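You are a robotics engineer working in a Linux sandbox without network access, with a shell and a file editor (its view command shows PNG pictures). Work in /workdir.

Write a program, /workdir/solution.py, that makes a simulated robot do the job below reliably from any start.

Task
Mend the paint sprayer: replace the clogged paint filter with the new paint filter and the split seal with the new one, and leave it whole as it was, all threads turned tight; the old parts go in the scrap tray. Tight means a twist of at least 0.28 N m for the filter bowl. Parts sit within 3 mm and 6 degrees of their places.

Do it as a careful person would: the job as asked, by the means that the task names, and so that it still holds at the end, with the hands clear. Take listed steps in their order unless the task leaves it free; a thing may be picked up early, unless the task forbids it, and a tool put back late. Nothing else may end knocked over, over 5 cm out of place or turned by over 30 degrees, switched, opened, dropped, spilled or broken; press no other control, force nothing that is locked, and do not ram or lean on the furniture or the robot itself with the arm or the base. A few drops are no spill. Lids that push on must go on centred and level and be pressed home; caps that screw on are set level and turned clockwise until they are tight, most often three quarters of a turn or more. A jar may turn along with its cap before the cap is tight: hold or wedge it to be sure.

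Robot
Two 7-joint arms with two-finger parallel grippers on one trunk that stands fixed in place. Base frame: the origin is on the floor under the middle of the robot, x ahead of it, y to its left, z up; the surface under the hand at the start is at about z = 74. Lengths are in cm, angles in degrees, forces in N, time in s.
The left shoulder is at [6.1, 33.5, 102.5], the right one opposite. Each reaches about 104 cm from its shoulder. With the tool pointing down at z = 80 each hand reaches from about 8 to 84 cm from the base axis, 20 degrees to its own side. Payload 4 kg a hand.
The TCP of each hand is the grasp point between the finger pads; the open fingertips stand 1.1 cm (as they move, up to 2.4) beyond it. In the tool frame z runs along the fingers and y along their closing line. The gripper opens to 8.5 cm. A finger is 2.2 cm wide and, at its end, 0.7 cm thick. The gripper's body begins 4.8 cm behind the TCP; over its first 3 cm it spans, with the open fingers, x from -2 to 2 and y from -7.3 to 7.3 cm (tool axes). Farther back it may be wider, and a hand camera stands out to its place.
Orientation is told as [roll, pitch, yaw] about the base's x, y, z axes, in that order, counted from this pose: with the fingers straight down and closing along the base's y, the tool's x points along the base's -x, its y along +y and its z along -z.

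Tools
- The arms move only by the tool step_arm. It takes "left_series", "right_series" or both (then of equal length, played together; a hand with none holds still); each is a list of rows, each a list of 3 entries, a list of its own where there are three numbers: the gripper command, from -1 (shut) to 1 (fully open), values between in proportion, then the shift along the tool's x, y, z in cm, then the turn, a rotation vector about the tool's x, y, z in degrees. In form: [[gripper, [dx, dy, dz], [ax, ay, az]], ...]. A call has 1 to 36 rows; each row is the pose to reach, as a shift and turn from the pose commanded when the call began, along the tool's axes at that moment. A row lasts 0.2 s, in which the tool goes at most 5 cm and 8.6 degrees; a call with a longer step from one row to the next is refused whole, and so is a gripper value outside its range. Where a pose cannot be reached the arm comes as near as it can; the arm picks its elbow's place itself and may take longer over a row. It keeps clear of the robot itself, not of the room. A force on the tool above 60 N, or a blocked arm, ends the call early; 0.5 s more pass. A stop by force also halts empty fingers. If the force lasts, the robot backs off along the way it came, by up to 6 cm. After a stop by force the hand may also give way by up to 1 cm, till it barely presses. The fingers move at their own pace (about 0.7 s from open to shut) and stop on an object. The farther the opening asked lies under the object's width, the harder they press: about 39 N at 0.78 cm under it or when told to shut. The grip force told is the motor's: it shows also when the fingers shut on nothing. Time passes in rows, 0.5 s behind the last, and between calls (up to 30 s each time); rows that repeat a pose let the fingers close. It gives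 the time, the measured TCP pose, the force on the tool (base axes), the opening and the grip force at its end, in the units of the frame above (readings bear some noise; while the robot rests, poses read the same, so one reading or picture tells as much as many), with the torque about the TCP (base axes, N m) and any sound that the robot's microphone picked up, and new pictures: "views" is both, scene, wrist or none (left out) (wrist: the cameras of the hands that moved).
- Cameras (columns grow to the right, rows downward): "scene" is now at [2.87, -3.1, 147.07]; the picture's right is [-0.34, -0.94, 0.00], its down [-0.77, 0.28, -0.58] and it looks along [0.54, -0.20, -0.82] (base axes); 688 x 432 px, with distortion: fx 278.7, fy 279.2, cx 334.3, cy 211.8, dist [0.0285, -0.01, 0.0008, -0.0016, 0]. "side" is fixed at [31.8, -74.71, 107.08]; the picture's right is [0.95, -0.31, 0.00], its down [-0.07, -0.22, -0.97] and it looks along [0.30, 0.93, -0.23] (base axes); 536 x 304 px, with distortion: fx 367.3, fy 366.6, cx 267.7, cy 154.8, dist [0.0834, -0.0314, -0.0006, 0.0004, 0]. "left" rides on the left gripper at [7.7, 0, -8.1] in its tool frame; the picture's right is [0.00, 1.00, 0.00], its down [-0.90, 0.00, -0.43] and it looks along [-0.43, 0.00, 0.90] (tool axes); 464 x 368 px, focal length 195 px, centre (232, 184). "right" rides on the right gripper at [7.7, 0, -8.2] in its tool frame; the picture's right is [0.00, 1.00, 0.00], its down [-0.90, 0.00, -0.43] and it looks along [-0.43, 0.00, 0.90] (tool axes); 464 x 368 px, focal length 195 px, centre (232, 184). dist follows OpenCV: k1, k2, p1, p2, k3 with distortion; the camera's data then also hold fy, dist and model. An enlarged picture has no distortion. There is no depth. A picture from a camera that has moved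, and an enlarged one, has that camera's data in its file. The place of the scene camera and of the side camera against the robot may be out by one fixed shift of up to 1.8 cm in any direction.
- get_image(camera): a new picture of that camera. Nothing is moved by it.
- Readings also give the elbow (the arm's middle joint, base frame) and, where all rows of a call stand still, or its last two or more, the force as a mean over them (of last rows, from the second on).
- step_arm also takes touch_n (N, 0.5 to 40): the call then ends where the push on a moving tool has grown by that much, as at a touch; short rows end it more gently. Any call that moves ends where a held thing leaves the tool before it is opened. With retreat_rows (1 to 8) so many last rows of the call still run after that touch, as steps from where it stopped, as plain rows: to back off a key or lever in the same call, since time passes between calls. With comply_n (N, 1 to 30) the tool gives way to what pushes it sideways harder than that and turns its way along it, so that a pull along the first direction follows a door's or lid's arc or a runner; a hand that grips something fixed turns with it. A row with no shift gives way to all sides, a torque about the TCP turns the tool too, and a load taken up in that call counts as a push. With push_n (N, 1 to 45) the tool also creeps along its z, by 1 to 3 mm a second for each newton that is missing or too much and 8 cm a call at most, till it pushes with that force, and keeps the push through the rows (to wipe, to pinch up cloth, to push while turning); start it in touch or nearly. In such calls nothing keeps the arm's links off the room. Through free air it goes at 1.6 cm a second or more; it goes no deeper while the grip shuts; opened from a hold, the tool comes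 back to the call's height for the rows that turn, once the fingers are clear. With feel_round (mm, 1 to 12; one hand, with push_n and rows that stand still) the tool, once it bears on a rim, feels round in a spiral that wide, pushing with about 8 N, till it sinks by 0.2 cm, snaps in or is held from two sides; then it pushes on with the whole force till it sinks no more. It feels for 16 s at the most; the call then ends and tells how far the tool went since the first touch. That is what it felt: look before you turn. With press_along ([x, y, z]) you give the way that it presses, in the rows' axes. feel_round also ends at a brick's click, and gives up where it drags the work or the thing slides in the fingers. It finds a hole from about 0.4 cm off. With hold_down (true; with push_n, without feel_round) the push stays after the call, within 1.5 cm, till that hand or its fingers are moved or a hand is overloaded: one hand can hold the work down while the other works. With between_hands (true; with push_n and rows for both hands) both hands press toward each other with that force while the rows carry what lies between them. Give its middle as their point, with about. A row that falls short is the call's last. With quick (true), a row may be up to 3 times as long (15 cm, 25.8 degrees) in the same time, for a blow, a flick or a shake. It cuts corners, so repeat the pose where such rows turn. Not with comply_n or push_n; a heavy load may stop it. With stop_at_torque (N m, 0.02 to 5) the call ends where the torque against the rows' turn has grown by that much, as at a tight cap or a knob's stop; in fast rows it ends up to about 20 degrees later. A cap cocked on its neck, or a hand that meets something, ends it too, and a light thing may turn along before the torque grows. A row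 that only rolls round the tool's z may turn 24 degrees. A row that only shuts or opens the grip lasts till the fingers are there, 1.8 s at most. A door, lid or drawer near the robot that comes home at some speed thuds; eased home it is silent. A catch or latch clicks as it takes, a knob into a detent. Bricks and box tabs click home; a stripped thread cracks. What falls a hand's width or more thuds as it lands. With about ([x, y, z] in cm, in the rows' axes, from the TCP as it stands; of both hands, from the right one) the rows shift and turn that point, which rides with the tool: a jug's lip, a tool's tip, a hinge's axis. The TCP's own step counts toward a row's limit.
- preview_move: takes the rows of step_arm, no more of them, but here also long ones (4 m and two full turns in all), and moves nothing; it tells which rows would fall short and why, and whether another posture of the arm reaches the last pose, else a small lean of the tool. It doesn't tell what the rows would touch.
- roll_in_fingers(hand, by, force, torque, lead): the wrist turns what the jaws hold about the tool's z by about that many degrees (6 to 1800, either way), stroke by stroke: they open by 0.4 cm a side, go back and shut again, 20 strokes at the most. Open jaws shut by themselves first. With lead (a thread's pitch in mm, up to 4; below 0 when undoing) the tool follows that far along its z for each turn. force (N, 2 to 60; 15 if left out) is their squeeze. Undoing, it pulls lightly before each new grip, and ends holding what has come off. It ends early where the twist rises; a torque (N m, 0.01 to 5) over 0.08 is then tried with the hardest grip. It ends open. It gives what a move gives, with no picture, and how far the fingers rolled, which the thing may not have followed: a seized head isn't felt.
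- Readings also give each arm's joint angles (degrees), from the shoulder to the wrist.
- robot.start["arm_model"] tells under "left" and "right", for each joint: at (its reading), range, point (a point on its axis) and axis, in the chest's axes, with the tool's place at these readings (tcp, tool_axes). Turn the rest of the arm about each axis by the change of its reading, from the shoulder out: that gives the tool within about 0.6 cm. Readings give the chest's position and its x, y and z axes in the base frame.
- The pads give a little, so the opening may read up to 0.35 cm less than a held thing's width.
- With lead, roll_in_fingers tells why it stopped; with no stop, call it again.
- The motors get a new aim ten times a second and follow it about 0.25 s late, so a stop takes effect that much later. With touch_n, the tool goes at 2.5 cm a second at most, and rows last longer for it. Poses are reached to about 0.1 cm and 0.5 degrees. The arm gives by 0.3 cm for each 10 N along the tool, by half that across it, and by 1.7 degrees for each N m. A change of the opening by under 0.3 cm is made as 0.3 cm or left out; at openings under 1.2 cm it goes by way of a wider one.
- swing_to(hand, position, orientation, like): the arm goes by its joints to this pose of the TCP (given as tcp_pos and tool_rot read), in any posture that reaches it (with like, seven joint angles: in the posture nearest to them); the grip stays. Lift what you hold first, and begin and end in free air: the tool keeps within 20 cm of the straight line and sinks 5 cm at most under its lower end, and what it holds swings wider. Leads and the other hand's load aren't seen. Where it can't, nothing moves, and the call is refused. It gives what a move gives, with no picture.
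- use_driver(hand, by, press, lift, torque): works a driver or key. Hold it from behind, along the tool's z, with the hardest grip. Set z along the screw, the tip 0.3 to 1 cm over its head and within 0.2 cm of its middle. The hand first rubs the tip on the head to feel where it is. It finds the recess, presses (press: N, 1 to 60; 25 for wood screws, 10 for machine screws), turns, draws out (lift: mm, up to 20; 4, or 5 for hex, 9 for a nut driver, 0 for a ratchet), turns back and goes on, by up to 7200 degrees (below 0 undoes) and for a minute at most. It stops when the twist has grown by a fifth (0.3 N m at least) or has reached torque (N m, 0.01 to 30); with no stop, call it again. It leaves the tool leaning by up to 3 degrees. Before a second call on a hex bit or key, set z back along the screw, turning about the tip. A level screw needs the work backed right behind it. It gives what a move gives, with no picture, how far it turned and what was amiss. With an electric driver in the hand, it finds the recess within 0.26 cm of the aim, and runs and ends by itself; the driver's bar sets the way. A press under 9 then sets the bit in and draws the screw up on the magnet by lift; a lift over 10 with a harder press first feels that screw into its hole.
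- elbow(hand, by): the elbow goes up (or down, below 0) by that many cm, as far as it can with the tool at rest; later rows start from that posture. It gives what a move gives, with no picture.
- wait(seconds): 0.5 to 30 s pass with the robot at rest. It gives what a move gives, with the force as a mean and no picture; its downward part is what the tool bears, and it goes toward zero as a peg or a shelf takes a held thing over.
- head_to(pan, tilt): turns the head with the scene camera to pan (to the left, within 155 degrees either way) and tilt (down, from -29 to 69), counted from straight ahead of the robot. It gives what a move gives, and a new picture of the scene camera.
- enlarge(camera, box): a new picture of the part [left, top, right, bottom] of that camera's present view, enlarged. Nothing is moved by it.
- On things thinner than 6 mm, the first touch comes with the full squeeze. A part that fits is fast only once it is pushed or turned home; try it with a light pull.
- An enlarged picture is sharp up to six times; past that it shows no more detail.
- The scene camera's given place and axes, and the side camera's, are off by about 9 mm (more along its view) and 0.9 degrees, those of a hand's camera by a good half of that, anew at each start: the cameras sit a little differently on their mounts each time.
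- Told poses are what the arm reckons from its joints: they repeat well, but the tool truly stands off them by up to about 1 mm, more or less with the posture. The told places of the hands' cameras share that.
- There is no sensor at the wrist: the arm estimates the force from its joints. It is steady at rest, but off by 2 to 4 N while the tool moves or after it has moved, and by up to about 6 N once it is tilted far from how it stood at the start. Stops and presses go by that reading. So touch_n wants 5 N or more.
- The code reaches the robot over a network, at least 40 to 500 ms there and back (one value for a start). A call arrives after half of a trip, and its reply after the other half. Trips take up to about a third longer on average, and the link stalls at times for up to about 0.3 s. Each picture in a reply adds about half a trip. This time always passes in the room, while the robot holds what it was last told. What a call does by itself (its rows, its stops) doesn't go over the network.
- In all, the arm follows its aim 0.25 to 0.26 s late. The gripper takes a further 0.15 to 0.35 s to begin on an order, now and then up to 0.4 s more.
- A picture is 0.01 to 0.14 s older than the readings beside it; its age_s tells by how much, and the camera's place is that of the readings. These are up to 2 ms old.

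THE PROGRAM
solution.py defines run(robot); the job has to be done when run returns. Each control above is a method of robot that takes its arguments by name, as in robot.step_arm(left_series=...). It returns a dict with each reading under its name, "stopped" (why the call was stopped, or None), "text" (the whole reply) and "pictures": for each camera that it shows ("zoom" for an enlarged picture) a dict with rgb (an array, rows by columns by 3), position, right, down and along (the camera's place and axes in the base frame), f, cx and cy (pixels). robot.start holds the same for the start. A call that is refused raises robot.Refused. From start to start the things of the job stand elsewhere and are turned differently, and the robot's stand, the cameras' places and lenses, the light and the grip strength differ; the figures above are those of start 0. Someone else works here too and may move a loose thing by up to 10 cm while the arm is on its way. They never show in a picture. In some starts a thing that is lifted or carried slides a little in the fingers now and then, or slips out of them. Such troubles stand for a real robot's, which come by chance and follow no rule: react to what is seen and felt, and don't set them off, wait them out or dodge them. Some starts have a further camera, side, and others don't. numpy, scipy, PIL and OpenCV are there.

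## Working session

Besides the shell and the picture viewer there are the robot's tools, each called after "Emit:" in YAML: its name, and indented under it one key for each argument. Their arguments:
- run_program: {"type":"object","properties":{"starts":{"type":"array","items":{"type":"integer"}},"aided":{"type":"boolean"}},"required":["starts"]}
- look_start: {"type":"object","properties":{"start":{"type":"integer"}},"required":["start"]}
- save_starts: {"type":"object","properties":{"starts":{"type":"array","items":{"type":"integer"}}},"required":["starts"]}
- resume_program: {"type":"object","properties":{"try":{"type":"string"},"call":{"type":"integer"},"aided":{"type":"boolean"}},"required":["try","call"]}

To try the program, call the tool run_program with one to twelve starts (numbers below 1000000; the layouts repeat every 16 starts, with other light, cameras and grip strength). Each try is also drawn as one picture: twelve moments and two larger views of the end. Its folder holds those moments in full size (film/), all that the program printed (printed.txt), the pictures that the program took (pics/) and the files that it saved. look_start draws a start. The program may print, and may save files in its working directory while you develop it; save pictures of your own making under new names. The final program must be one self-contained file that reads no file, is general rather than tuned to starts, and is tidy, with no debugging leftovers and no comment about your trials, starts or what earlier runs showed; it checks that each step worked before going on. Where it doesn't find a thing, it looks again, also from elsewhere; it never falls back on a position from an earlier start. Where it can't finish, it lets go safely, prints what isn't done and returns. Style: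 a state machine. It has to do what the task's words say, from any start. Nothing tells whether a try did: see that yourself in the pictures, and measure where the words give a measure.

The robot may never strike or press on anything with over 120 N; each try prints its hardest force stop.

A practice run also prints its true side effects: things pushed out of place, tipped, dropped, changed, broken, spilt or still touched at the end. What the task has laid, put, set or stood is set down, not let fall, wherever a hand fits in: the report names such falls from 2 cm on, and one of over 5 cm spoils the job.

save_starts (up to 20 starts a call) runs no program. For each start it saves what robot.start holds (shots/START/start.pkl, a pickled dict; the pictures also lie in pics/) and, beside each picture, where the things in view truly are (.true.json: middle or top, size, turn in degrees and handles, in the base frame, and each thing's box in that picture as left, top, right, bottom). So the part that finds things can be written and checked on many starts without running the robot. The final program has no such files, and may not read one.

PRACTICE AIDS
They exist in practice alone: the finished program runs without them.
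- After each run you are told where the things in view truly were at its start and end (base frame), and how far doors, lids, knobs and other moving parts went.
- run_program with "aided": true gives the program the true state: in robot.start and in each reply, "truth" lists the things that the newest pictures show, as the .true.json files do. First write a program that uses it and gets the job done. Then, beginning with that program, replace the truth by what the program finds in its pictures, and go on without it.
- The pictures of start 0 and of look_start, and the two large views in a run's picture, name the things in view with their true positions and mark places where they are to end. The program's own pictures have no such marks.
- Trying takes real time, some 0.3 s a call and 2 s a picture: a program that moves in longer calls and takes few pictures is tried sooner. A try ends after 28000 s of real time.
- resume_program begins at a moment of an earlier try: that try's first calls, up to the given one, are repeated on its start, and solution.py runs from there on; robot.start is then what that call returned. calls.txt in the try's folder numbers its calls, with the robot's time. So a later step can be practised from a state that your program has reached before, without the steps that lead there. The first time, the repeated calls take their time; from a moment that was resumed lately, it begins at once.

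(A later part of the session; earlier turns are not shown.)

```bash
cd /workdir && cat src/50_find.py
```

```text
# ---------------------------------------------------------------- spotting the parts

def level_map(view, image, centre, half, step):
    """The image laid out on the level of centre, with the place of each cell and whether it shows."""
    ticks = np.arange(-half, half + step / 2, step)
    places = centre + np.stack(np.meshgrid(ticks, ticks, [0.0], indexing="ij"), -1)[:, :, 0]
    pixels = view.project(places)
    return sample(image, pixels), places, view.inside(pixels)


def spot_shape(view, layer, near, half, step, zones, headings=(0,)):
    """The (place, heading)s within half of near at which a level shape stands out, the best first.

    zones(x, y) gives the shape piece by piece: a mask of its inside, then masks of what lies beside it."""
    image, places, shown = level_map(view, view.layer(layer), near, half + 3, step)
    ticks = np.arange(-28, 29) * step
    grid = np.stack(np.meshgrid(ticks, ticks, [0.0], indexing="ij"), -1)[:, :, 0]

    def mean_over(mask):
        return cv2.filter2D(image, -1, (mask / mask.sum()).astype(np.float32))

    scores = []
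    for heading in headings:
        local = grid @ turn(UP * heading)
        steps = [mean_over(inside) - np.max([mean_over(mask) for mask in beside], axis=0)
                 for inside, *beside in zones(local[..., 0], local[..., 1])]
        scores.append(np.sort(steps, axis=0)[1:5].mean(0) * shown)
    score, best = np.max(scores, axis=0), np.array(headings)[np.argmax(scores, axis=0)]
    peak = (score >= cv2.dilate(score, np.ones((21, 21)))) & (score > LEAST_CONTRAST[layer])
    order = np.argsort(-score[peak])[:4]
    return list(zip(places[peak][order], best[peak][order]))


def ring_zones(x, y):
    radius, sector = np.hypot(x, y), np.floor(np.arctan2(y, x) / np.pi * 4) % 8
    return [[(radius > low) & (radius < high) & (sector == k) for low, high in ((1.55, 2.0), (0.6, 1.2), (2.35, 2.8))]
            for k in range(8)]


def bore_zones(x, y):
    radius, sector = np.hypot(x, y), np.floor(np.arctan2(y, x) / np.pi * 4) % 8
    return [[(radius > FILTER_BORE + 0.1) & (radius < FILTER_RADIUS - 0.1) & (sector == k), radius < FILTER_BORE - 0.15]
            for k in range(8)]


def bar_zones(length, width):
    def zones(x, y):
        along, across = np.abs(x) - length / 2, np.abs(y) - width / 2
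        core, third = (along < -0.2) & (across < -0.2), np.floor(3 * x / length + 1.5)
        sides = [[core & (third == k), (third == k) & (across > 0.5) & (across < 1.2) & (y * side > 0)]
                 for k in range(3) for side in (1, -1)]
        return sides + [[core & (third == k), (across < -0.2) & (along > 0.6) & (along < 1.4) & (x * (k - 1) > 0)]
                        for k in (0, 2)]
    return zones


def spot_rings(view, name, near, half):
    """Guesses for a seal that lies level, its middle at the height of near."""
    spots = spot_shape(view, PART_LAYERS[name], near + UP * SEAL_THICKNESS / 2, half, 0.16, ring_zones)
    return [seal_at(name, at_height(place, near[2])) for place, _ in spots]


def spot_new_filter(view):
    """Guesses for the new filter, standing or lying, from the blue patches of its caps."""
    patches = [patch for patch in view.patches("blue")[:5]
               if len(patch) > 0.25 * view.scale_at(view.on_level(patch[0], BENCH_Z)) ** 2]
    guesses = []
    for patch in patches:
        middle = cv2.minEnclosingCircle(cv2.convexHull(patch.astype(np.float32))[:, 0])[0]
        top = view.on_level(middle, BENCH_Z + FILTER_LENGTH)
        guesses.append(filter_at("new filter", top - UP * (FILTER_LENGTH - FILTER_CAP) / 2))
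    for one, other in itertools.combinations(patches, 2):
        a, b = (view.on_level(patch.mean(0), BENCH_Z + FILTER_RADIUS + 0.3) for patch in (one, other))
        if abs(flat_distance(a, b) - (FILTER_LENGTH - FILTER_CAP)) < 1.2:
            guesses.append(filter_at("new filter", at_height((a + b) / 2, BENCH_Z + FILTER_RADIUS), b - a))
    return guesses


def shows_blue(view, part):
    """Whether a cap of the new filter shows along a part."""
    line = part.centre + np.linspace(-0.6, 0.6, 20)[:, None] * part.length * part.axis
    return sample(view.layer("blue"), view.project(line)).max() > 0.15


def spot_standing_bowl(view, near, half):
    """Guesses for the bowl standing on the level of near: from its round cap, and upside down from its mouth."""
    return [bowl_at(find_disc(view, near + UP * BOWL_LENGTH, rims, half, 0.25)[0] - UP * BOWL_LENGTH / 2, axis)
            for rims, axis in ((CAP_RIMS[:2], UP), (MOUTH_RIMS, -UP))]


def spot_lying_bowl(view, near, half):
    """Guesses for the bowl lying on the bench, from its pale tube."""
    spots = spot_shape(view, "pale", at_height(near, BENCH_Z + BOWL_LYING), half, 0.25,
                       bar_zones(BOWL_LENGTH - CAP_LENGTH, 2 * TUBE_RADIUS), range(0, 180, 12))
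    return [max((bowl_at(place + shift * way, way) for shift in np.arange(-2.4, 4.0, 0.3)),
                key=lambda bowl: shading_of(view, bowl))
            for place, heading in spots for way in (turn(UP * heading)[:, 0], -turn(UP * heading)[:, 0])]


def spot_leaning_bowl(view, near, half):
    """Guesses for the bowl with one end on the bench, from its outline at each lean."""
    grid, found = level_grid(half, 0.5), []
    for lean in np.radians(np.arange(15, 180, 15)):
        height = BENCH_Z + BOWL_LYING * np.sin(lean) + BOWL_LENGTH / 2 * abs(np.cos(lean))
        for out in rim(np.zeros(3), UP, 1.0, int(24 * np.sin(lean)))[1]:
            bowl = bowl_at(at_height(near, height), out * np.sin(lean) + UP * np.cos(lean))
            shifts = grid[(np.abs(unit(view.pose.p - bowl.centre - grid) @ bowl.axis) < 0.82)
                          & (cap_contrast(view, bowl, (0.9,), (3.4, 4.5, 5.6, 6.7), grid) > 0.3)]
            if len(shifts):
                scores = match_edge(view, flank_edge(view.pose.p - shifts.mean(0), bowl), shifts, 0.15)
                found.append((scores.max(), bowl.placed(bowl.centre + shifts[scores.argmax()], bowl.axis)))
    return [fit_part([view], bowl, flank_edge, [1.0, 1.0, 0.3, 10.0, 10.0], (0.9, 0.6))[0]
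            for _, bowl in sorted(found, key=lambda entry: -entry[0])[:10]]


def spot_part(view, name, near, half):
    """Guesses for a part that has come to rest on the bench within half of near."""
    if name == "new filter":
        return spot_new_filter(view)
    if name == "old filter":
        spots = spot_shape(view, "pale", at_height(near, BENCH_Z + 1.5), half, 0.25,
                           bar_zones(FILTER_LENGTH, 2 * FILTER_RADIUS), range(0, 180, 12))
        tops = spot_shape(view, "pale", at_height(near, BENCH_Z + FILTER_LENGTH), half, 0.12, bore_zones)
        lying = [filter_at(name, place, turn(UP * heading)[:, 0]) for place, heading in spots]
        return ([part for part in lying if not shows_blue(view, part)]
                + [filter_at(name, top - UP * FILTER_LENGTH / 2) for top, _ in tops[:2]])
    if name == "bowl":
        return [bowl for spot in (spot_standing_bowl, spot_lying_bowl, spot_leaning_bowl)
                for bowl in spot(view, at_height(near, BENCH_Z), half)]
    return spot_rings(view, name, at_height(near, BENCH_Z + 0.6), half)


# ---------------------------------------------------------------- measuring the parts

def ring_edge(eye, seal):
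    return cylinder_edge(eye, seal.centre, seal.axis, SEAL_RADIUS, SEAL_OUTLINE, side_count=1)


def caps_edge(eye, part):
    """The edges of the new filter's two coloured caps."""
    parts = []
    for end in (1, -1):
        axis = end * part.axis
        inner = part.end(end) - axis * FILTER_CAP
        radius = FILTER_RADIUS if (eye - inner) @ axis > 0 else MESH_RADIUS
        points, tangents, out, _ = circle_edge(inner, axis, radius, 48)
        parts.append((points, tangents, 0.2 * out - axis, np.sum(unit(eye - points) * out, 1) > 0.1))
        points, tangents, out, shown = cylinder_edge(eye, part.end(end) - axis * (FILTER_CAP + FILTER_BEVEL) / 2, axis,
                                                     FILTER_RADIUS, FILTER_CAP - FILTER_BEVEL, 48, 5)
        parts.append((points, tangents, out, shown & ((points - part.end(end)) @ axis > 0.02 - FILTER_CAP)))
    return join_edges(parts)


def rod_edge(eye, part):
    """The outline of the old filter."""
    return cylinder_edge(eye, part.centre, part.axis, FILTER_RADIUS - 0.02, FILTER_LENGTH - FILTER_BEVEL, 40, 24)


def bowl_edge(eye, bowl, rims):
    """These rims of the bowl, as an eye above its cap sees them."""
    parts = []
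    for radius, depth in rims:
        points, tangents, out, _ = circle_edge(bowl.end(1) - depth * bowl.axis, bowl.axis, radius, 60)
        sight = unit(eye - points)
        rise, facing = sight @ bowl.axis, np.sum(sight * out, 1)
        if depth < 1.0:
            shown = (depth == 0) | (facing + rise > 0.1)
        else:
            shown = (facing > 0.03) & (radius + facing / rise * (depth - 1.8) > CAP_RADIUS - 0.05)
        parts.append((points, tangents, out, shown))
    return join_edges(parts)


def flank_edge(eye, bowl):
    """The edges of the bowl as an eye at its side sees them."""
    parts = []
    for radius, start, end in BOWL_STEPS:
        middle = bowl.end(1) - bowl.axis * (start + end) / 2
        parts.append(side_edges(eye, middle, bowl.axis, radius, end - start, int(3 * (end - start))))
        for sign in (1, -1) if radius > TUBE_RADIUS else ():
            points, tangents, out, _ = circle_edge(middle + sign * bowl.axis * (end - start) / 2, bowl.axis, radius, 40)
            parts.append((points, tangents, out + sign * bowl.axis, np.sum(unit(eye - points) * out, 1) > 0.2))
    return join_edges(parts)


def whole_edge(eye, bowl):
    """The edges of the bowl that an eye sees, on whichever side it is."""
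    steps = [Cylinder("bowl", bowl.end(1) - bowl.axis * (start + end) / 2, bowl.axis, radius, end - start)
             for radius, start, end in BOWL_STEPS]
    rims = CAP_RIMS + COLLAR_RIMS + tuple((radius, BOWL_LENGTH) for radius, _ in MOUTH_RIMS)
    points, tangents, out, shown = join_edges(
        [side_edges(eye, step.centre, step.axis, step.radius, step.length, int(3 * step.length)) for step in steps]
        + [circle_edge(bowl.end(1) - depth * bowl.axis, bowl.axis, radius, 40) for radius, depth in set(rims)])
    cores = [Cylinder("bowl", step.centre, step.axis, step.radius - 0.1, step.length - 0.1) for step in steps]
    return points, tangents, out, shown & in_sight(eye, points, cores)


def measure_swing(view, load):
    """The bowl in the tool's frame, swung down as far as the picture shows."""
    def match(swung):
        points, tangents, out, shown = whole_edge(view.pose.p, swung.carried(view.tool))
        return match_edge(view, (points, tangents, out, shown & view.sees(points)), level_grid(0.2, 0.2), 0.12).max()

    return max((swung for swung in swings(load, range(-120, 121, 3))
                if (swung.centre - load.centre) @ view.tool.R[2] < 0.3), key=match)


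def outline_for(part):
    return {"new filter": caps_edge, "old filter": rod_edge, "bowl": flank_edge}.get(part.name, ring_edge)


def measure_bowl(view, bowl, half, rise, tilt):
    """The bowl fitted near a guess, and the share of its rims that show.

    Its top is sought within half to the sides and rise in height; tilt is how far its axis may stray."""
    frame = frame_about(bowl.axis)

    def bowl_of(x):
        axis = turn(frame[:, :2] @ x[3:]) @ bowl.axis
        return bowl_at(x[:3] - axis * BOWL_LENGTH / 2, axis)

    def cap_of(x, _=None):
        return bowl_edge(view.pose.p, bowl_of(x), CAP_RIMS)

    def whole_of(x, _=None):
        return bowl_edge(view.pose.p, bowl_of(x), CAP_RIMS + COLLAR_RIMS)

    numbers, spread = np.array([*bowl.end(1), 0, 0]), [half, half, rise, tilt, tilt]
    points, tangents, out, shown = cap_of(numbers)
    shifts = level_grid(half + rise, 0.08) @ frame.T
    numbers[:3] += shifts[match_edge(view, (points, tangents, out, shown & view.sees(points)), shifts, 0.06).argmax()]
    numbers, _ = fit_edges([view], "colour", cap_of, numbers, spread, (0.15, 0.1, 0.06))
    if tilt >= 1:
        leans = [np.array([*numbers[:3], *lean[:2]]) for lean in level_grid(tilt, 1.0)]
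        numbers = max(leans, key=lambda x: match_edge(view, whole_of(x), np.zeros((1, 3)), 0.08)[0])
    numbers, shares = fit_edges([view], "colour", whole_of, numbers, spread, (0.12, 0.06))
    return bowl_of(numbers), shares[0]


def cap_contrast(view, bowl, cap_depths, tube_depths, shifts):
    """From the side, how much darker the cap is than the tube, with the bowl moved by each of the shifts."""
    top, out = bowl.end(1), rim(bowl.centre, bowl.axis, 1.0, 36)[1]
    out = out[np.argsort(out @ (top - view.pose.p))[:9]]
    bands = ([top - depth * bowl.axis + radius * out for depth in depths]
             for radius, depths in ((CAP_RADIUS, cap_depths), (TUBE_RADIUS, tube_depths)))
    cap, tube = (sample(view.layer("dark"), view.project(shifts[:, None, None] + band)) for band in bands)
    return 1.5 * np.median(cap.min(1) - tube.max(1) - tube.std(1), axis=1)


def shading_of(view, bowl):
    """How well the shades suit the bowl: a dark cap on a pale tube, an even face, or a pale rim round its mouth."""
    def shades(end, *radii):
        points = np.concatenate([rim(bowl.end(end), bowl.axis, radius, 16)[0] for radius in radii])
        return sample(view.layer("dark"), view.project(points))[view.sees(points)]

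    if bowl.axis[2] < -0.999:
        inside, edge = shades(-1, 0.8, 1.4), shades(-1, 2.42)
        return np.median(inside) - np.percentile(edge, 75) if len(inside) and len(edge) else 0
    if angle_between(view.pose.p - bowl.end(1), bowl.axis) >= 50:
        return cap_contrast(view, bowl, (0.6, 1.0, 1.4), np.arange(2.5, 7.1, 0.5), np.zeros((1, 3)))[0]
    face = shades(1, 0.6, 1.2, 1.8)
    return 1 - 2 * np.ptp(np.percentile(face, (10, 90))) if len(face) else 0


def cracks_of(view, seal):
    """How clearly the three pale cracks of the old seal show; one of them may be hidden."""
    face = rim(seal.end(1), seal.axis, SEAL_RADIUS - 0.25, 120)[0]
    shade = sample(view.layer("pale"), view.project(face))
    ridge = shade - np.maximum(np.roll(shade, 4), np.roll(shade, -4))
    ridge = np.max([np.roll(ridge, k) for k in (-1, 0, 1)], axis=0)
    return np.sort(ridge.reshape(3, -1), axis=0)[1].max()


def fit_part(views, part, edge_of, spread, reaches):
    """A part fitted near a guess, and the share of its edges that show.

    spread is for its place (x, y, z), its lean and its swing to the side."""
    lean = unit(np.cross(UP, part.axis + [1e-6, 0, 0]))
    pivots = np.column_stack([lean, np.cross(part.axis, lean)])

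    def part_of(x):
        return part.placed(x[:3], turn(pivots @ x[3:]) @ part.axis)

    numbers, shares = fit_edges(views, PART_LAYERS[part.name], lambda x, view: edge_of(view.pose.p, part_of(x)),
                                [*part.centre, 0, 0], spread, reaches)
    return part_of(numbers), shares.mean()


def measure_part(view, part, loose):
    """The part as it shows near a guess, and the share of its edges that show.

    Unless loose, the guess's height and lean are trusted."""
    upright = part.axis[2] > 0.5
    if part.name == "bowl" and part.axis[2] < -0.999:
        mouth, score = find_disc(view, part.end(-1), MOUTH_RIMS, 0.6, 0.06)
        return part.placed(mouth - UP * BOWL_LENGTH / 2, -UP), score
    if part.name == "bowl" and angle_between(view.pose.p - part.end(1), part.axis) < 60:
        fits = [measure_bowl(view, part, 0.7, 0.1, 0.01)]
        fits += [measure_bowl(view, part.placed(part.centre + UP * rise, part.axis), 0.4, 0.25, 6.0)
                 for rise in ((-0.8, -0.4, 0.0, 0.4) if loose else ())]
        return max(fits, key=lambda fit: fit[1])
    edge_of = outline_for(part)
    if part.name == "bowl" and loose:
        part, _ = fit_part([view], part, edge_of, [1.0, 1.0, 0.05, 0.4, 10.0], (1.2, 0.8))
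    reaches = (0.6, 0.3, 0.15, 0.08, 0.05)
    fits = [fit_part([view], part, edge_of, [0.6, 0.6, rise, lean, lean if upright else 8.0], reaches)
            for rise, lean in ([(0.6, 8.0), (0.6, 0.4)] if loose else [(0.05, 0.4)])]
    if part.name == "old filter" and upright:
        top, score = find_disc(view, part.end(1), ((FILTER_RADIUS, 0), (FILTER_BORE, 0)), 0.6, 0.06)
        if score > 0.6:
            return part.placed(top - part.axis * FILTER_LENGTH / 2, part.axis), score
    return max(fits, key=lambda fit: fit[1])
```

```bash
cd /workdir && cat src/52_find2.py
```

```text
# ---------------------------------------------------------------- the cameras and the fixtures

def solve_mount(views, marks, centre):
    """The camera's mount and the ring's middle, from the pixels at which the views show it."""
    def misses(x):
        for view in views:
            view.remount(x[:6])
        off = [(view.project(x[6:]) - mark) / view.scale_at(x[6:]) / 0.05 for view, mark in zip(views, marks)]
        return np.concatenate(off + [x[:6] / MOUNT_SPREAD, (x[6:] - centre) / [3.0, 3.0, 0.2]])

    fit = least_squares(misses, np.concatenate([np.zeros(6), centre]))
    return fit.x[:6], fit.x[6:], np.abs(misses(fit.x)[:2 * len(views)]).max() * 0.05


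def refine_mount(views, mount, centre):
    """The same from the ring's whole outline."""
    def model(x, view):
        view.remount(x[:6])
        return ring_edge(view.pose.p, seal_at("new seal", x[6:]))

    numbers, _ = fit_edges(views, "orange", model, np.concatenate([mount, centre]),
                           np.concatenate([MOUNT_SPREAD, [1.0, 1.0, 0.1]]), (0.2, 0.1, 0.05))
    return numbers[:6], numbers[6:]


def spot_gearboxes(view):
    """The middles and headings of the green patches that have the gearbox's size, the best first."""
    found, chosen = [], []
    for patch in itertools.chain(*(view.patches("green", cooling) for cooling in (0.0, 0.06, 0.12, -0.06))):
        middle, long, short, heading = footprint(view, patch, BENCH_Z + 10.5)
        filled = len(patch) / max(cv2.contourArea(cv2.convexHull(patch.astype(np.float32))), 1)
        if 7.0 < short and long < 19.0 and filled > 0.6 and np.hypot(*middle[:2]) < FARTHEST:
            found.append((abs(short - 9.5) + 6 * max(1 - filled, 0), middle, heading))
    for _, middle, heading in sorted(found, key=lambda entry: entry[0]):
        if all(flat_distance(middle, other) > 5.0 for other, _ in chosen):
            chosen.append((middle, heading))
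    return chosen


def fit_level_box(view, layer, pose, corners, rounding, reaches):
    """A level box's pose fitted near a guess, and the share of its outline that the picture bears out."""
    def pose_of(x):
        return level_pose([x[0], x[1], pose.p[2]], x[2])

    def edge_of(x, _):
        return box_edge(view.pose.p, Box("", pose_of(x), *corners), rounding)

    guess = [*pose.p[:2], heading_of(pose.R[:, 0])]
    numbers, shares = fit_edges([view], layer, edge_of, guess, [3.0, 3.0, 15.0], reaches)
    return pose_of(numbers), shares[0]


def find_disc(view, near, rims, half, step=0.12):
    """The middle of some level rims (radius, depth), sought within half of near, and how well they show."""
    edge = join_edges([circle_edge(near - UP * depth, UP, radius, 40) for radius, depth in rims])
    shifts = level_grid(half, step)
    scores = match_edge(view, edge, shifts, 0.6 * step)
    return near + shifts[scores.argmax()], scores.max()


def find_sprayer(view):
    """The pose of the sprayer, with its bowl on, from a view from above; or None."""
    corners = np.array(SPRAYER_BOXES["gearbox"])
    for middle, heading in spot_gearboxes(view)[:2]:
        found = []
        for quarter in range(4):
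            R = turn(UP * (heading + 90 * quarter))
            guess = Pose(at_height(middle - R @ corners.mean(0), BENCH_Z), R)
            pose, share = fit_level_box(view, "green", guess, corners, GEARBOX_ROUNDING, (1.5, 0.7, 0.3))
            top, score = find_disc(view, pose.p + UP * (BOWL_HOME + BOWL_LENGTH), CAP_RIMS[:2], 1.2)
            found.append((score * (share > 0.4), pose, top))
        _, pose, top = max(found, key=lambda entry: entry[0])
        bowl, share = measure_bowl(view, bowl_at(top - UP * BOWL_LENGTH / 2), 0.2, 0.1, 0.01)
        log('bowl share',round(share,2),bowl.end(1))
        if share > 0.58:
            swing = heading_of(pose.to_world(corners.mean(0)) - bowl.centre) - heading_of(corners.mean(0))
            return level_pose(at_height(bowl.centre, BENCH_Z), swing)
    return None


def find_block(view, ring):
    """The pose of the block on whose peg the ring lies, or None."""
    top = np.array([(x, y, BLOCK_BOX[1][2]) for x in np.arange(3.0, 8.6, 0.5) for y in (-2.3, -1.9, 1.9, 2.3)])
    poses = [level_pose(at_height(ring, BENCH_Z), heading) for heading in range(0, 360, 4)]
    pixels = view.project(np.array([pose.to_world(top) for pose in poses]))
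    brightness = np.where(view.inside(pixels), sample(view.layer("colour")[..., 1], pixels), 0).mean(1)
    pose, share = fit_level_box(view, "colour", poses[brightness.argmax()], BLOCK_BOX, 0.05, (0.5, 0.2))
    return pose if share > 0.45 and flat_distance(pose.p, ring) < 0.8 else None


def spot_tray(view):
    """A rough pose of the red tray, or None."""
    for patch in view.patches("red")[:3]:
        middle, long, short, heading = footprint(view, patch, BENCH_Z + TRAY_HEIGHT - 0.7)
        if 8.0 < short and 11.0 < long < 20.0:
            return level_pose(at_height(middle, BENCH_Z), heading)
    return None


def find_tray(view):
    guess = spot_tray(view)
    if guess is None:
        return None
    pose, share = fit_level_box(view, "red", guess, TRAY_BOX, 0.2, (1.5, 0.7, 0.3))
    return pose if share > 0.55 else None


def neck_edge(eye, foot, covered):
    """The rims of the neck; covered leaves out those under the seal."""
    parts = [circle_edge(foot + UP * height, UP, radius, 48) for radius, height in NECK_TOP_RIMS]
    for radius, height in () if covered else NECK_SIDE_RIMS:
        points, tangents, out, _ = circle_edge(foot + UP * height, UP, radius, 48)
        parts.append((points, tangents, out, out @ unit(at_height(eye - foot, 0)) > 0.1))
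    return join_edges(parts)


def measure_neck(view, foot, covered, half=0.5):
    """The foot of the open neck, sought level within half of a guess, and how much of it shows."""
    points, tangents, out, shown = neck_edge(view.pose.p, foot, covered)
    shown = shown & view.sees(points)
    if shown.sum() < 40:
        return foot, 0.0
    shifts = level_grid(half, 0.04)
    foot = foot + shifts[match_edge(view, (points, tangents, out, shown), shifts, 0.03).argmax()]
    numbers, shares = fit_edges([view], "colour", lambda x, _: neck_edge(view.pose.p, foot + [*x, 0], covered),
                                [0, 0], [0.1, 0.1], (0.06, 0.04))
    return foot + [*numbers, 0], shares[0]


def plain_room(view, centre, half, solids):
    """Places on the bench round centre, and how far plain bench shows round each.

    The bench's colour is taken from beside the solids that stand on it."""
    step = 0.4
    image, places, shown = level_map(view, view.layer("colour"), at_height(centre, BENCH_Z), half, step)
    shown &= view.sees(places)
    apart = np.min([solid.distance(places) for solid in solids], axis=0)
    sure = shown & (apart > 1.5) & (apart < 6.0)
    sure[sure] = in_sight(view.pose.p, places[sure], solids)
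    if sure.sum() < 100:
        return places, np.zeros(shown.shape)
    light = image.mean(2)
    tint = image - light[..., None]
    grain = np.hypot(*np.gradient(cv2.GaussianBlur(light, (0, 0), 0.8)))
    plain = (shown & (np.linalg.norm(tint - np.median(tint[sure], axis=0), axis=2) < 0.1)
             & (np.abs(light - np.median(light[sure]) - 0.05) < 0.4) & (grain < 0.05))
    plain = cv2.medianBlur(np.pad(plain, 2).astype(np.uint8), 3)
    room = cv2.distanceTransform(plain, cv2.DIST_L2, 5)[2:-2, 2:-2] * step
    _, patches = cv2.connectedComponents((room > 0.7).astype(np.uint8))
    return places, room * np.isin(patches, np.flatnonzero(np.bincount(patches[sure]) > 20))
```

```bash
cd /workdir && cat src/60_work.py
```

```text
# ---------------------------------------------------------------- looking round

class Looker:
    """Brings the cameras to where they are needed, and finds things with them."""

    def __init__(self, robot):
        self.robot = robot
        self.bench = Bench()
        self.planner = Planner(self.bench)
        self.arms = [Arm(robot, "right"), Arm(robot, "left")]
        self.bench.claim([arm.pose.p for arm in self.arms])
        self.early_views = []

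    def park(self, arm):
        if np.linalg.norm(arm.pose.p - arm.rest.p) > 1.5:
            arm.go(self.planner.route(arm, arm.rest))
        arm.unwind()

    def rise_clear(self, arm, height=None):
        """Lifts the hand and its load above a height, or else above everything on the bench."""
        arm.go(subdivided(self.planner.climb(arm, arm.pose, body_of(arm.opening, arm.load), height)))

    def travel(self, arm, goal):
        """Moves one hand with the other at rest; into uncharted space it feels its way."""
        for other in self.arms:
            if other is not arm:
                self.park(other)
        route, body = self.planner.route(arm, goal), body_of(arm.opening, arm.load)
        charted = max((k for k, pose in enumerate(route, 1) if self.bench.trespass(pose.to_world(body)) < 9), default=0)
        if charted<len(route): log('feeling',len(route)-charted,goal.p)
        arm.go(route[:charted])
        arm.go(route[charted:], touch_n=15)
        arm.check_hold()

    def views(self, point, radius, count=3, whole=False, slope=0.0):
        """Pictures of the space round a point, each from another side."""
        arms = [arm for arm in self.arms if arm.load is not None] or self.arms
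        eyes = self.planner.eyes_over(point, radius, (0, 0.3, 0.55))
        marks = rim(point, UP, 0.4 * radius, 6)[0]
        solids = [solid for solid in self.bench.solids() if solid.top() > point[2] + 1 and solid.distance(point) > 0]
        costs = [4 * np.mean(~in_sight(eye, marks, solids, 1.5))
                 + 2 * abs(flat_distance(eye, point) / (eye - point)[2] - slope) for eye in eyes]
        options = [(cost, arm, pose, k) for arm in arms
                   for cost, pose, k in self.planner.viewpoints(arm, point, radius, eyes)]
        for _ in range(count if options else 0):
            _, arm, pose, k = min(options, key=lambda o: o[0] + costs[o[3]] + self.planner.effort(o[1], o[2]))
            costs = [cost + 0.15 * max(35 - angle_between(eye - point, eyes[k] - point), 0)
                     for cost, eye in zip(costs, eyes)]
            self.travel(arm, pose)
            view = arm.look(None if whole else ball(point, radius))
            view.aim, view.span = point, radius + (7.0 if whole else 0.0)
            yield view

    def overviews(self):
        """Pictures that together cover the bench."""
        for x, y in ((6, -6), (-8, -4), (14, -14), (-4, 16), (14, 4), (-4, -22), (8, 28)):
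            yield from self.views(self.bench.sprayer.to_world([x, y, 2.0]), 15.0, 1, whole=True)

    def see(self, view, guesses, loose=True):
        """The part at the guess that the picture bears out best, or None; far afield it has to show more clearly."""
        fits = []
        for guess in guesses:
            if guess.name == "old seal" and self.bench.at_home(guess):
                foot, share = measure_neck(view, self.bench.sprayer.p, True)
                seal = self.bench.home(guess.name, foot)
                fits.append((seal, min(share + 0.2, 2 * cracks_of(view, seal))))
            else:
                part, share = measure_part(view, guess, loose)
                if part.name == "old seal" and self.bench.on_neck(part):
                    share = min(share, 2 * cracks_of(view, part))
                fits.append((part, share))
        if not fits:
            return None
        part, share = max(fits, key=lambda fit: fit[1])
        if part is not None: log('see',part.name,part.centre,part.axis,round(share,2),len(fits),'truth',_tr(part.name))
        least = 0.55 + np.clip(0.01 * (self.bench.outside(part.centre) - 15), 0, 0.15) if loose else 0.4
        return part if share > least else None

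    def guesses(self, view, name):
        """Where in a picture a part may be: on the neck, on the peg, or where something like it has turned up."""
        bench = self.bench
        fixed = [bench.home(name)]
        if name == "bowl":
            fixed.append(fixed[0].placed(fixed[0].centre + UP * (THREAD_LENGTH + 0.4)))
            fixed += spot_standing_bowl(view, bench.gearbox_top(), 5.0)
        if name == "new seal":
            fixed.append(seal_at(name, bench.block.p + UP * (PEG_SHOULDER + SEAL_THICKNESS / 2)))
        fixed = [guess for guess in fixed if flat_distance(guess.centre, view.aim) < view.span]
        spotted = [guess for guess in spot_part(view, name, view.aim, view.span)
                   if min(solid.distance(guess.centre + UP * 0.9) for solid in bench.solids()) > 0]
        if name == "bowl":
            return [guess for guess in fixed + spotted if shading_of(view, guess) > 0.4]
        if name != "new filter":
            spotted = [guess for guess in spotted if bench.in_tray(guess.centre)
                       or all(measure_part(early, guess, True)[1] < 0.55 for early in self.early_views)]
        return fixed + spotted

    def locate(self, name):
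        """Looks for a missing part, where it may be and then all over the bench; tells whether it was found."""
        bench = self.bench
        places = [at_height(place, BENCH_Z + 2) for place in bench.missing[name]]
        near = [self.views(place, 11.0, 2) for k, place in enumerate(places)
                if all(flat_distance(place, other) > 6 for other in places[:k])]
        if name == "bowl":
            near.append(self.views(bench.gearbox_top() + UP * BOWL_LENGTH / 2, 9.0, 1))
        for view in itertools.chain(*near, self.overviews()):
            guess = self.see(view, self.guesses(view, name))
            for close in () if guess is None else self.close_views(guess, 2):
                part = self.see(close, [guess] + [other for other in self.guesses(close, name)
                                                  if flat_distance(other.centre, guess.centre) < guess.length + 1])
                if part is not None and (name != "bowl" or shading_of(close, part) > 0.5):
                    bench.record(part, close.pose.p)
                    if bench.askew(bench.parts[name]):
                        bench.record(fit_part(list(self.close_views(part, 3)), part, outline_for(part),
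                                              [0.6, 0.6, 0.6, 10.0, 10.0], (0.4, 0.2, 0.1, 0.05))[0])
                    return True
        return False

    def close_views(self, part, count):
        return self.views(part.centre, part.length / 2 + 3.0, count, slope=0.45)

    def locate_tray(self, guess):
        """Measures the tray, near a guess or wherever it stands, and finds the old parts that should lie in it."""
        bench = self.bench
        scrap = [name for name in OLD_PARTS if name in bench.parts and bench.in_tray(bench.parts[name].centre)]
        for guess in itertools.chain([guess], map(spot_tray, self.overviews())):
            for view in () if guess is None else self.views(guess.p + UP * 2, 11.0, 2):
                tray = find_tray(view)
                if tray is not None:
                    bench.tray = tray
                    bench.claim(Box("tray", tray, *TRAY_BOX).surface(20.0))
                    for name in scrap:
                        part = self.see(view, [spot for spot in spot_part(view, name, tray.p, TRAY_HALF)
                                               if bench.in_tray(spot.centre)])
                        if part is None:
                            bench.doubt(name, tray.p)
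                        else:
                            bench.record(part, view.pose.p)
                    return
        raise Setback("the scrap tray does not show")

    def free_places(self, name, all_round):
        """(cost, place) for clear spots for a part, away from the front edge and from where the work goes on.

        Unless all_round, the search ends with the first picture that shows good ones."""
        bench, solids = self.bench, self.bench.solids(["bench"])
        shun = [bench.sprayer.p, bench.tray.p] + [part.centre for part in bench.without(name).parts.values()]
        found = []
        for x, y in ((-2, 14), (6, -14), (-4, 4), (8, 22)):
            centre = bench.sprayer.to_world([x, y, 0.0])
            for view in self.views(centre, 15.0, 1, whole=True):
                places, room = plain_room(view, centre, 26.0, solids)
                places, room = places[::3, ::3].reshape(-1, 3), room[::3, ::3].ravel()
                for solid in solids:
                    room = np.minimum(room, np.min([solid.distance(places + UP * h) for h in (0.5, 5.0)], axis=0))
                near = np.min([np.linalg.norm((places - point)[:, :2], axis=1) for point in shun], axis=0)
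                behind = places[:, 0] - bench.front
                cost = (3.0 * np.maximum(6.0 - room, 0) + 0.9 * np.maximum(17.0 - near, 0)
                        + 0.36 * np.linalg.norm(places - bench.sprayer.p, axis=1)
                        + 0.45 * np.maximum(bench.outside(places), 0) + 1.3 * np.maximum(20.0 - behind, 0))
                usable = (room > 3.8) & (behind > 0) & (bench.outside(places) < 12.0)
                found += zip(cost[usable], places[usable])
            if not all_round and sum(cost < 21.0 for cost, _ in found) > 3:
                break
        chosen = []
        for cost, place in sorted(found, key=lambda entry: entry[0]):
            if len(chosen) < 40 and all(flat_distance(place, other) > 3.0 for _, other in chosen):
                chosen.append((cost, place))
        if not chosen:
            raise Setback("no clear spot shows on the bench")
        log('places',[(round(float(c),1),p[:2].round().tolist()) for c,p in chosen])
        return chosen


def first_found(finder, views):
    """What the finder makes of the first view in which it finds anything, or None."""
    return next((found for found in map(finder, views) if found is not None), None)


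# ---------------------------------------------------------------- handwork

class Worker(Looker):
    """Taking, fitting and setting down, with whichever arm suits."""

    def __init__(self, robot):
        super().__init__(robot)
        self.handled = None         # the part that a hand is on its way to, or busy with

    def reach_for(self, name, targets, rises=(HOVER, HOVER), grips=None):
        """Brings an open hand round a part, in a grip that suits one of the targets.

        Gives the arm, and the part in its frame."""
        self.handled, bench = name, self.bench
        task = self.arms, bench.parts[name], grips or GRIPS[name], targets, rises, np.inf if grips else AWKWARD_COST
        plan, room = self.planner.best_grip(*task), 2.4 if name == "bowl" and not grips else FINGER_ROOM
        if plan is None and grips:
            plan, room = Planner(bench, cramped=True).best_grip(*task), TIGHT_ROOM
        if plan is None:
            self.handled = next((other for other in bench.movable() if other != name
                                 and Planner(bench.without(other), bool(grips)).best_grip(*task)), name)
            raise (Setback if grips and self.handled == name else Awkward)(f"no hand fits round the {name}")
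        arm, load, pose, part = plan
        self.rise_clear(arm)
        arm.set_opening(width_of(load) + room)
        try:
            self.travel(arm, pose.shifted(way_out(pose) * HOVER))
        except Setback:
            bench.snags.append(pose)
            raise
        view = arm.look(np.concatenate([ball(part.end(end), part.radius + 1.2) for end in (1, -1)]))
        seen = self.see(view, [part], loose=False)
        if seen is None or flat_distance(seen.centre, part.centre) > 0.8:
            raise Setback(f"the {name} is not where it was")
        seen = seen.placed(at_height(seen.centre, part.centre[2]), part.axis if part.axis[2] > 0.5 else seen.axis)
        bench.parts[name] = seen
        pose = aligned(pose, load, seen)
        arm.settle(pose.shifted(way_out(pose) * HOVER), 0.05)
        if arm.feel(-way_out(pose) * HOVER, 9.0, 0.5):
            bench.snags.append(pose)
            raise Setback(f"the hand met something on its way to the {name}")
        arm.settle(pose, 0.05)
        return arm, load

    def take(self, name, targets, rise=HOVER, grips=None):
        """Picks a part up; gives the arm. rise is how high it will have to hover at the target."""
        arm, load = self.reach_for(name, targets, (HOVER, rise), grips)
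        if fingertip(2 * load.radius) - load.centre[2] < SEAL_THICKNESS / 2 and "seal" in name:
            arm.set_opening(2 * load.radius + 0.7)
            arm.feel(-UP * 0.8, 5.0, 0.1)
            load = load_for(load, 0, SEAL_THICKNESS / 2)
        arm.set_opening(width_of(load) - SQUEEZE)
        arm.load = load
        arm.check_hold()
        self.lift(arm, HOVER)
        return arm

    def lift(self, arm, rise):
        if arm.feel(UP * 1.5, 15.0, 0.3):
            arm.check_hold()
            raise Setback(f"the {arm.load.name} does not come free")
        self.bench.parts.pop(arm.load.name, None)
        arm.shift(UP * (rise - 1.5), 1.5)
        arm.check_hold()

    def has_swung(self, arm):
        """Lifts the bowl till it could hang free, and sees whether it has swung in the fingers."""
        before = arm.load
        self.rise_clear(arm, BENCH_Z + HOVER)
        arm.check_hold()
        arm.load = measure_swing(arm.look(past_load=False), before)
        log('swing',round(angle_between(arm.load.axis, before.axis)),arm.load.carried(arm.pose).centre,arm.load.carried(arm.pose).axis,'truth',_tr('bowl'))
        return angle_between(arm.load.axis, before.axis) > 10

    def hover_over(self, arm, targets, rise=HOVER):
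        """Carries the load to above the best of the targets; gives the pose that has it there."""
        _, pose, _ = self.planner.best_pose(arm, arm.load, targets, rise)
        if pose is None:
            raise Setback(f"the hand cannot bring the {arm.load.name} to its place")
        self.travel(arm, pose.shifted(UP * rise))
        return pose

    def lower(self, arm, pose, beyond):
        """Goes straight down to the pose, gently, till a touch; gives how far above the pose that was."""
        gap = arm.pose.p[2] - pose.p[2]
        if gap < 1.6 or not arm.feel(-UP * (gap - 1.3), 7.0, 0.45):
            arm.settle(pose.shifted(UP * 1.3))
            if not arm.feel(-UP * (1.3 + beyond), 6.0, 0.12):
                raise Setback(f"nothing bears the {arm.load.name}")
        arm.check_hold()
        return arm.pose.p[2] - pose.p[2]

    def release(self, arm):
        load, arm.load = arm.load, None
        self.bench.record(load.carried(arm.pose))
        arm.set_opening(width_of(load) + FINGER_ROOM)
        arm.shift(way_out(arm.pose) * HOVER, 1.0)

    def confirm(self, arm, name):
        """Looks at a part that the hand has just left."""
        part = self.bench.parts[name]
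        view = arm.look(np.concatenate([ball(part.end(end), part.radius + 1.4) for end in (1, -1)]))
        seen = self.see(view, [part])
        if seen is None:
            self.bench.doubt(name)
        else:
            self.bench.record(seen, view.pose.p)
        self.handled = None

    def rest_places(self, part, any_way=False):
        """(cost, target) for a part on clear spots of the bench, from where it can be taken up again.

        With any_way, it may be anywhere round the sprayer, and may lie."""
        height = SEAL_RELEASE if "seal" in part.name else part.length / 2
        standing = [(cost, part.placed(place + UP * height)) for cost, place in self.free_places(part.name, any_way)]
        targets = sorted(self.planner.handy(self.arms, standing, GRIPS[part.name]), key=lambda entry: entry[0])
        if any_way and "seal" not in part.name:
            height, grips = (BOWL_LYING, TIPPING_GRIPS) if part.name == "bowl" else (part.radius, GRIPS[part.name])
            lying = [(2 * cost, part.placed(at_height(target.centre, BENCH_Z + height), turn(UP * heading)[:, 0]))
                     for cost, target in targets[:10] for heading in range(0, 360, 30)]
            targets += self.planner.handy(self.arms, lying, grips)
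        return targets

    def put_aside(self, arm, targets):
        """Sets the load down at one of the targets on the bench."""
        name = arm.load.name
        for _ in range(3):
            pose = self.hover_over(arm, targets)
            taken = arm.load.carried(pose)
            if self.measure_load(arm) is not None:
                pose = aligned(pose, arm.load, taken)
                arm.settle(pose.shifted(UP * HOVER), 0.1)
            if self.lower(arm, pose, 2.5) < 1.0 or name != "bowl":
                self.release(arm)
                self.confirm(arm, name)
                return
            targets = [(cost, target) for cost, target in targets if flat_distance(target.centre, taken.centre) > 2.0]
            arm.shift(UP * HOVER, 1.0)
        raise Setback(f"the {name} met something before it was down")

    def fit(self, arm, rise, tolerance):
        """Lowers the load on to the neck till it is at its depth, or has sunk from the neck's top to very near it."""
        name = arm.load.name
        short = UP * (THREAD_LENGTH if name == "bowl" else 0.0)

        def target_at(foot):
            return self.bench.home(name, foot + short)

        pose = self.hover_over(arm, [(0, target_at(self.bench.sprayer.p))], rise)
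        for along, across in FIT_NUDGES:
            self.stand_aside(arm, pose.shifted(UP * rise))
            foot = self.sight(arm)
            way = unit(at_height(arm.pose.R[:, 0], 0))
            pose = aligned(pose, arm.load, target_at(foot + tolerance * (along * way + across * np.cross(UP, way))))
            arm.settle(pose.shifted(UP * rise), 0.05)
            first = gap = self.lower(arm, pose, 0.9)
            log('fit gap',name,round(gap,2),'foot',foot,'nudge',along,across)
            if 0.3 < gap < 1.6:
                arm.feel_round(4)
                arm.check_hold()
                gap = arm.pose.p[2] - pose.p[2]
                log('after feel_round',round(gap,2),arm.pose.p-pose.p,arm.force)
            if gap < 0.35 or gap < 0.55 < first - gap:
                return
            self.lift(arm, max(rise - gap, 1.6))
        raise Setback(f"the {name} does not go home")

    def stand_aside(self, arm, hover):
        """Steps back from above the neck till the load no longer hides it from the camera."""
        away = unit(at_height(self.bench.sprayer.p - arm.eye(hover), 0))
        marks = rim(self.bench.neck(NECK_TOP), UP, 1.5, 12)[0]
        body = body_of(arm.opening, arm.load)

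        def cost(pose):
            hidden = ~in_sight(arm.eye(pose), marks, hand_boxes(pose, arm.opening) + [arm.load.carried(pose)])
            return (10 * hidden.mean() + arm.strain(pose) + 0.3 * self.planner.risk([pose], body)
                    + 0.1 * np.linalg.norm(pose.p - hover.p))

        pose = min((hover.shifted(away * back + UP * up) for back in range(5) for up in (0, 1.5)), key=cost)
        arm.go(straight(arm.pose, pose, 1.5))
        arm.check_hold()

    def measure_load(self, arm, *others):
        """Measures how the load sits in the fingers; gives the picture, which covers the other points too, or None."""
        load = arm.load.carried(arm.pose)
        view = arm.look(np.concatenate([*(ball(load.end(end), load.radius + 0.7) for end in (1, -1)), *others]),
                        past_load=False)
        load = self.see(view, [arm.load.carried(view.tool)])
        if load is None:
            return None
        arm.load = load.carried(view.tool.inverse())
        view.blockers.append(load)
        return view

    def sight(self, arm):
        """Measures the load in the fingers and, in the same picture, the neck; gives the neck's foot."""
        bench, load = self.bench, arm.load
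        view = self.measure_load(arm, ball(bench.neck(NECK_SEAT), 2.8))
        if view is None:
            raise Setback(f"the {load.name} does not show in the fingers")
        if load.name == "bowl":
            view.blockers.append(bench.home("new filter"))
            seal, share = measure_part(view, bench.home("new seal"), False)
            foot = at_height(seal.centre, BENCH_Z)
        else:
            foot, share = measure_neck(view, bench.sprayer.p, load.name == "new filter")
        log('sight',load.name,arm.load.centre,arm.load.axis,'neck',foot,round(share,2))
        return foot if share > 0.45 and flat_distance(foot, bench.sprayer.p) < 0.6 else bench.sprayer.p

    def free_hand(self, arm):
        """Gets a hand out of whatever it was doing: what it holds is set down, or let go where it is fast."""
        arm.follow([arm.pose])
        if arm.holding() and not arm.feel(UP * 1.5, 15.0, 0.3):
            self.bench.parts.pop(arm.load.name, None)
            try:
                self.put_aside(arm, self.rest_places(arm.load, any_way=True))
            except Setback:
                self.lower_till_borne(arm)
        self.let_go(arm)
        try:
            self.park(arm)
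        except Setback:
            arm.follow(self.planner.climb(arm, arm.pose, body_of(arm.opening)))
            arm.shift(UP * max(arm.rest.p[2] - arm.pose.p[2], 0.5))
            arm.swing_to_rest()

    def lower_till_borne(self, arm):
        if arm.holding():
            arm.feel(UP * (BENCH_Z - arm.pose.p[2]), 7.0, 0.45)

    def let_go(self, arm):
        """Opens the fingers, and has what they were holding looked for again."""
        if arm.load is not None:
            self.bench.doubt(arm.load.name, arm.load.carried(arm.pose).centre)
            width, arm.load = width_of(arm.load), None
            arm.set_opening(width + FINGER_ROOM)
```

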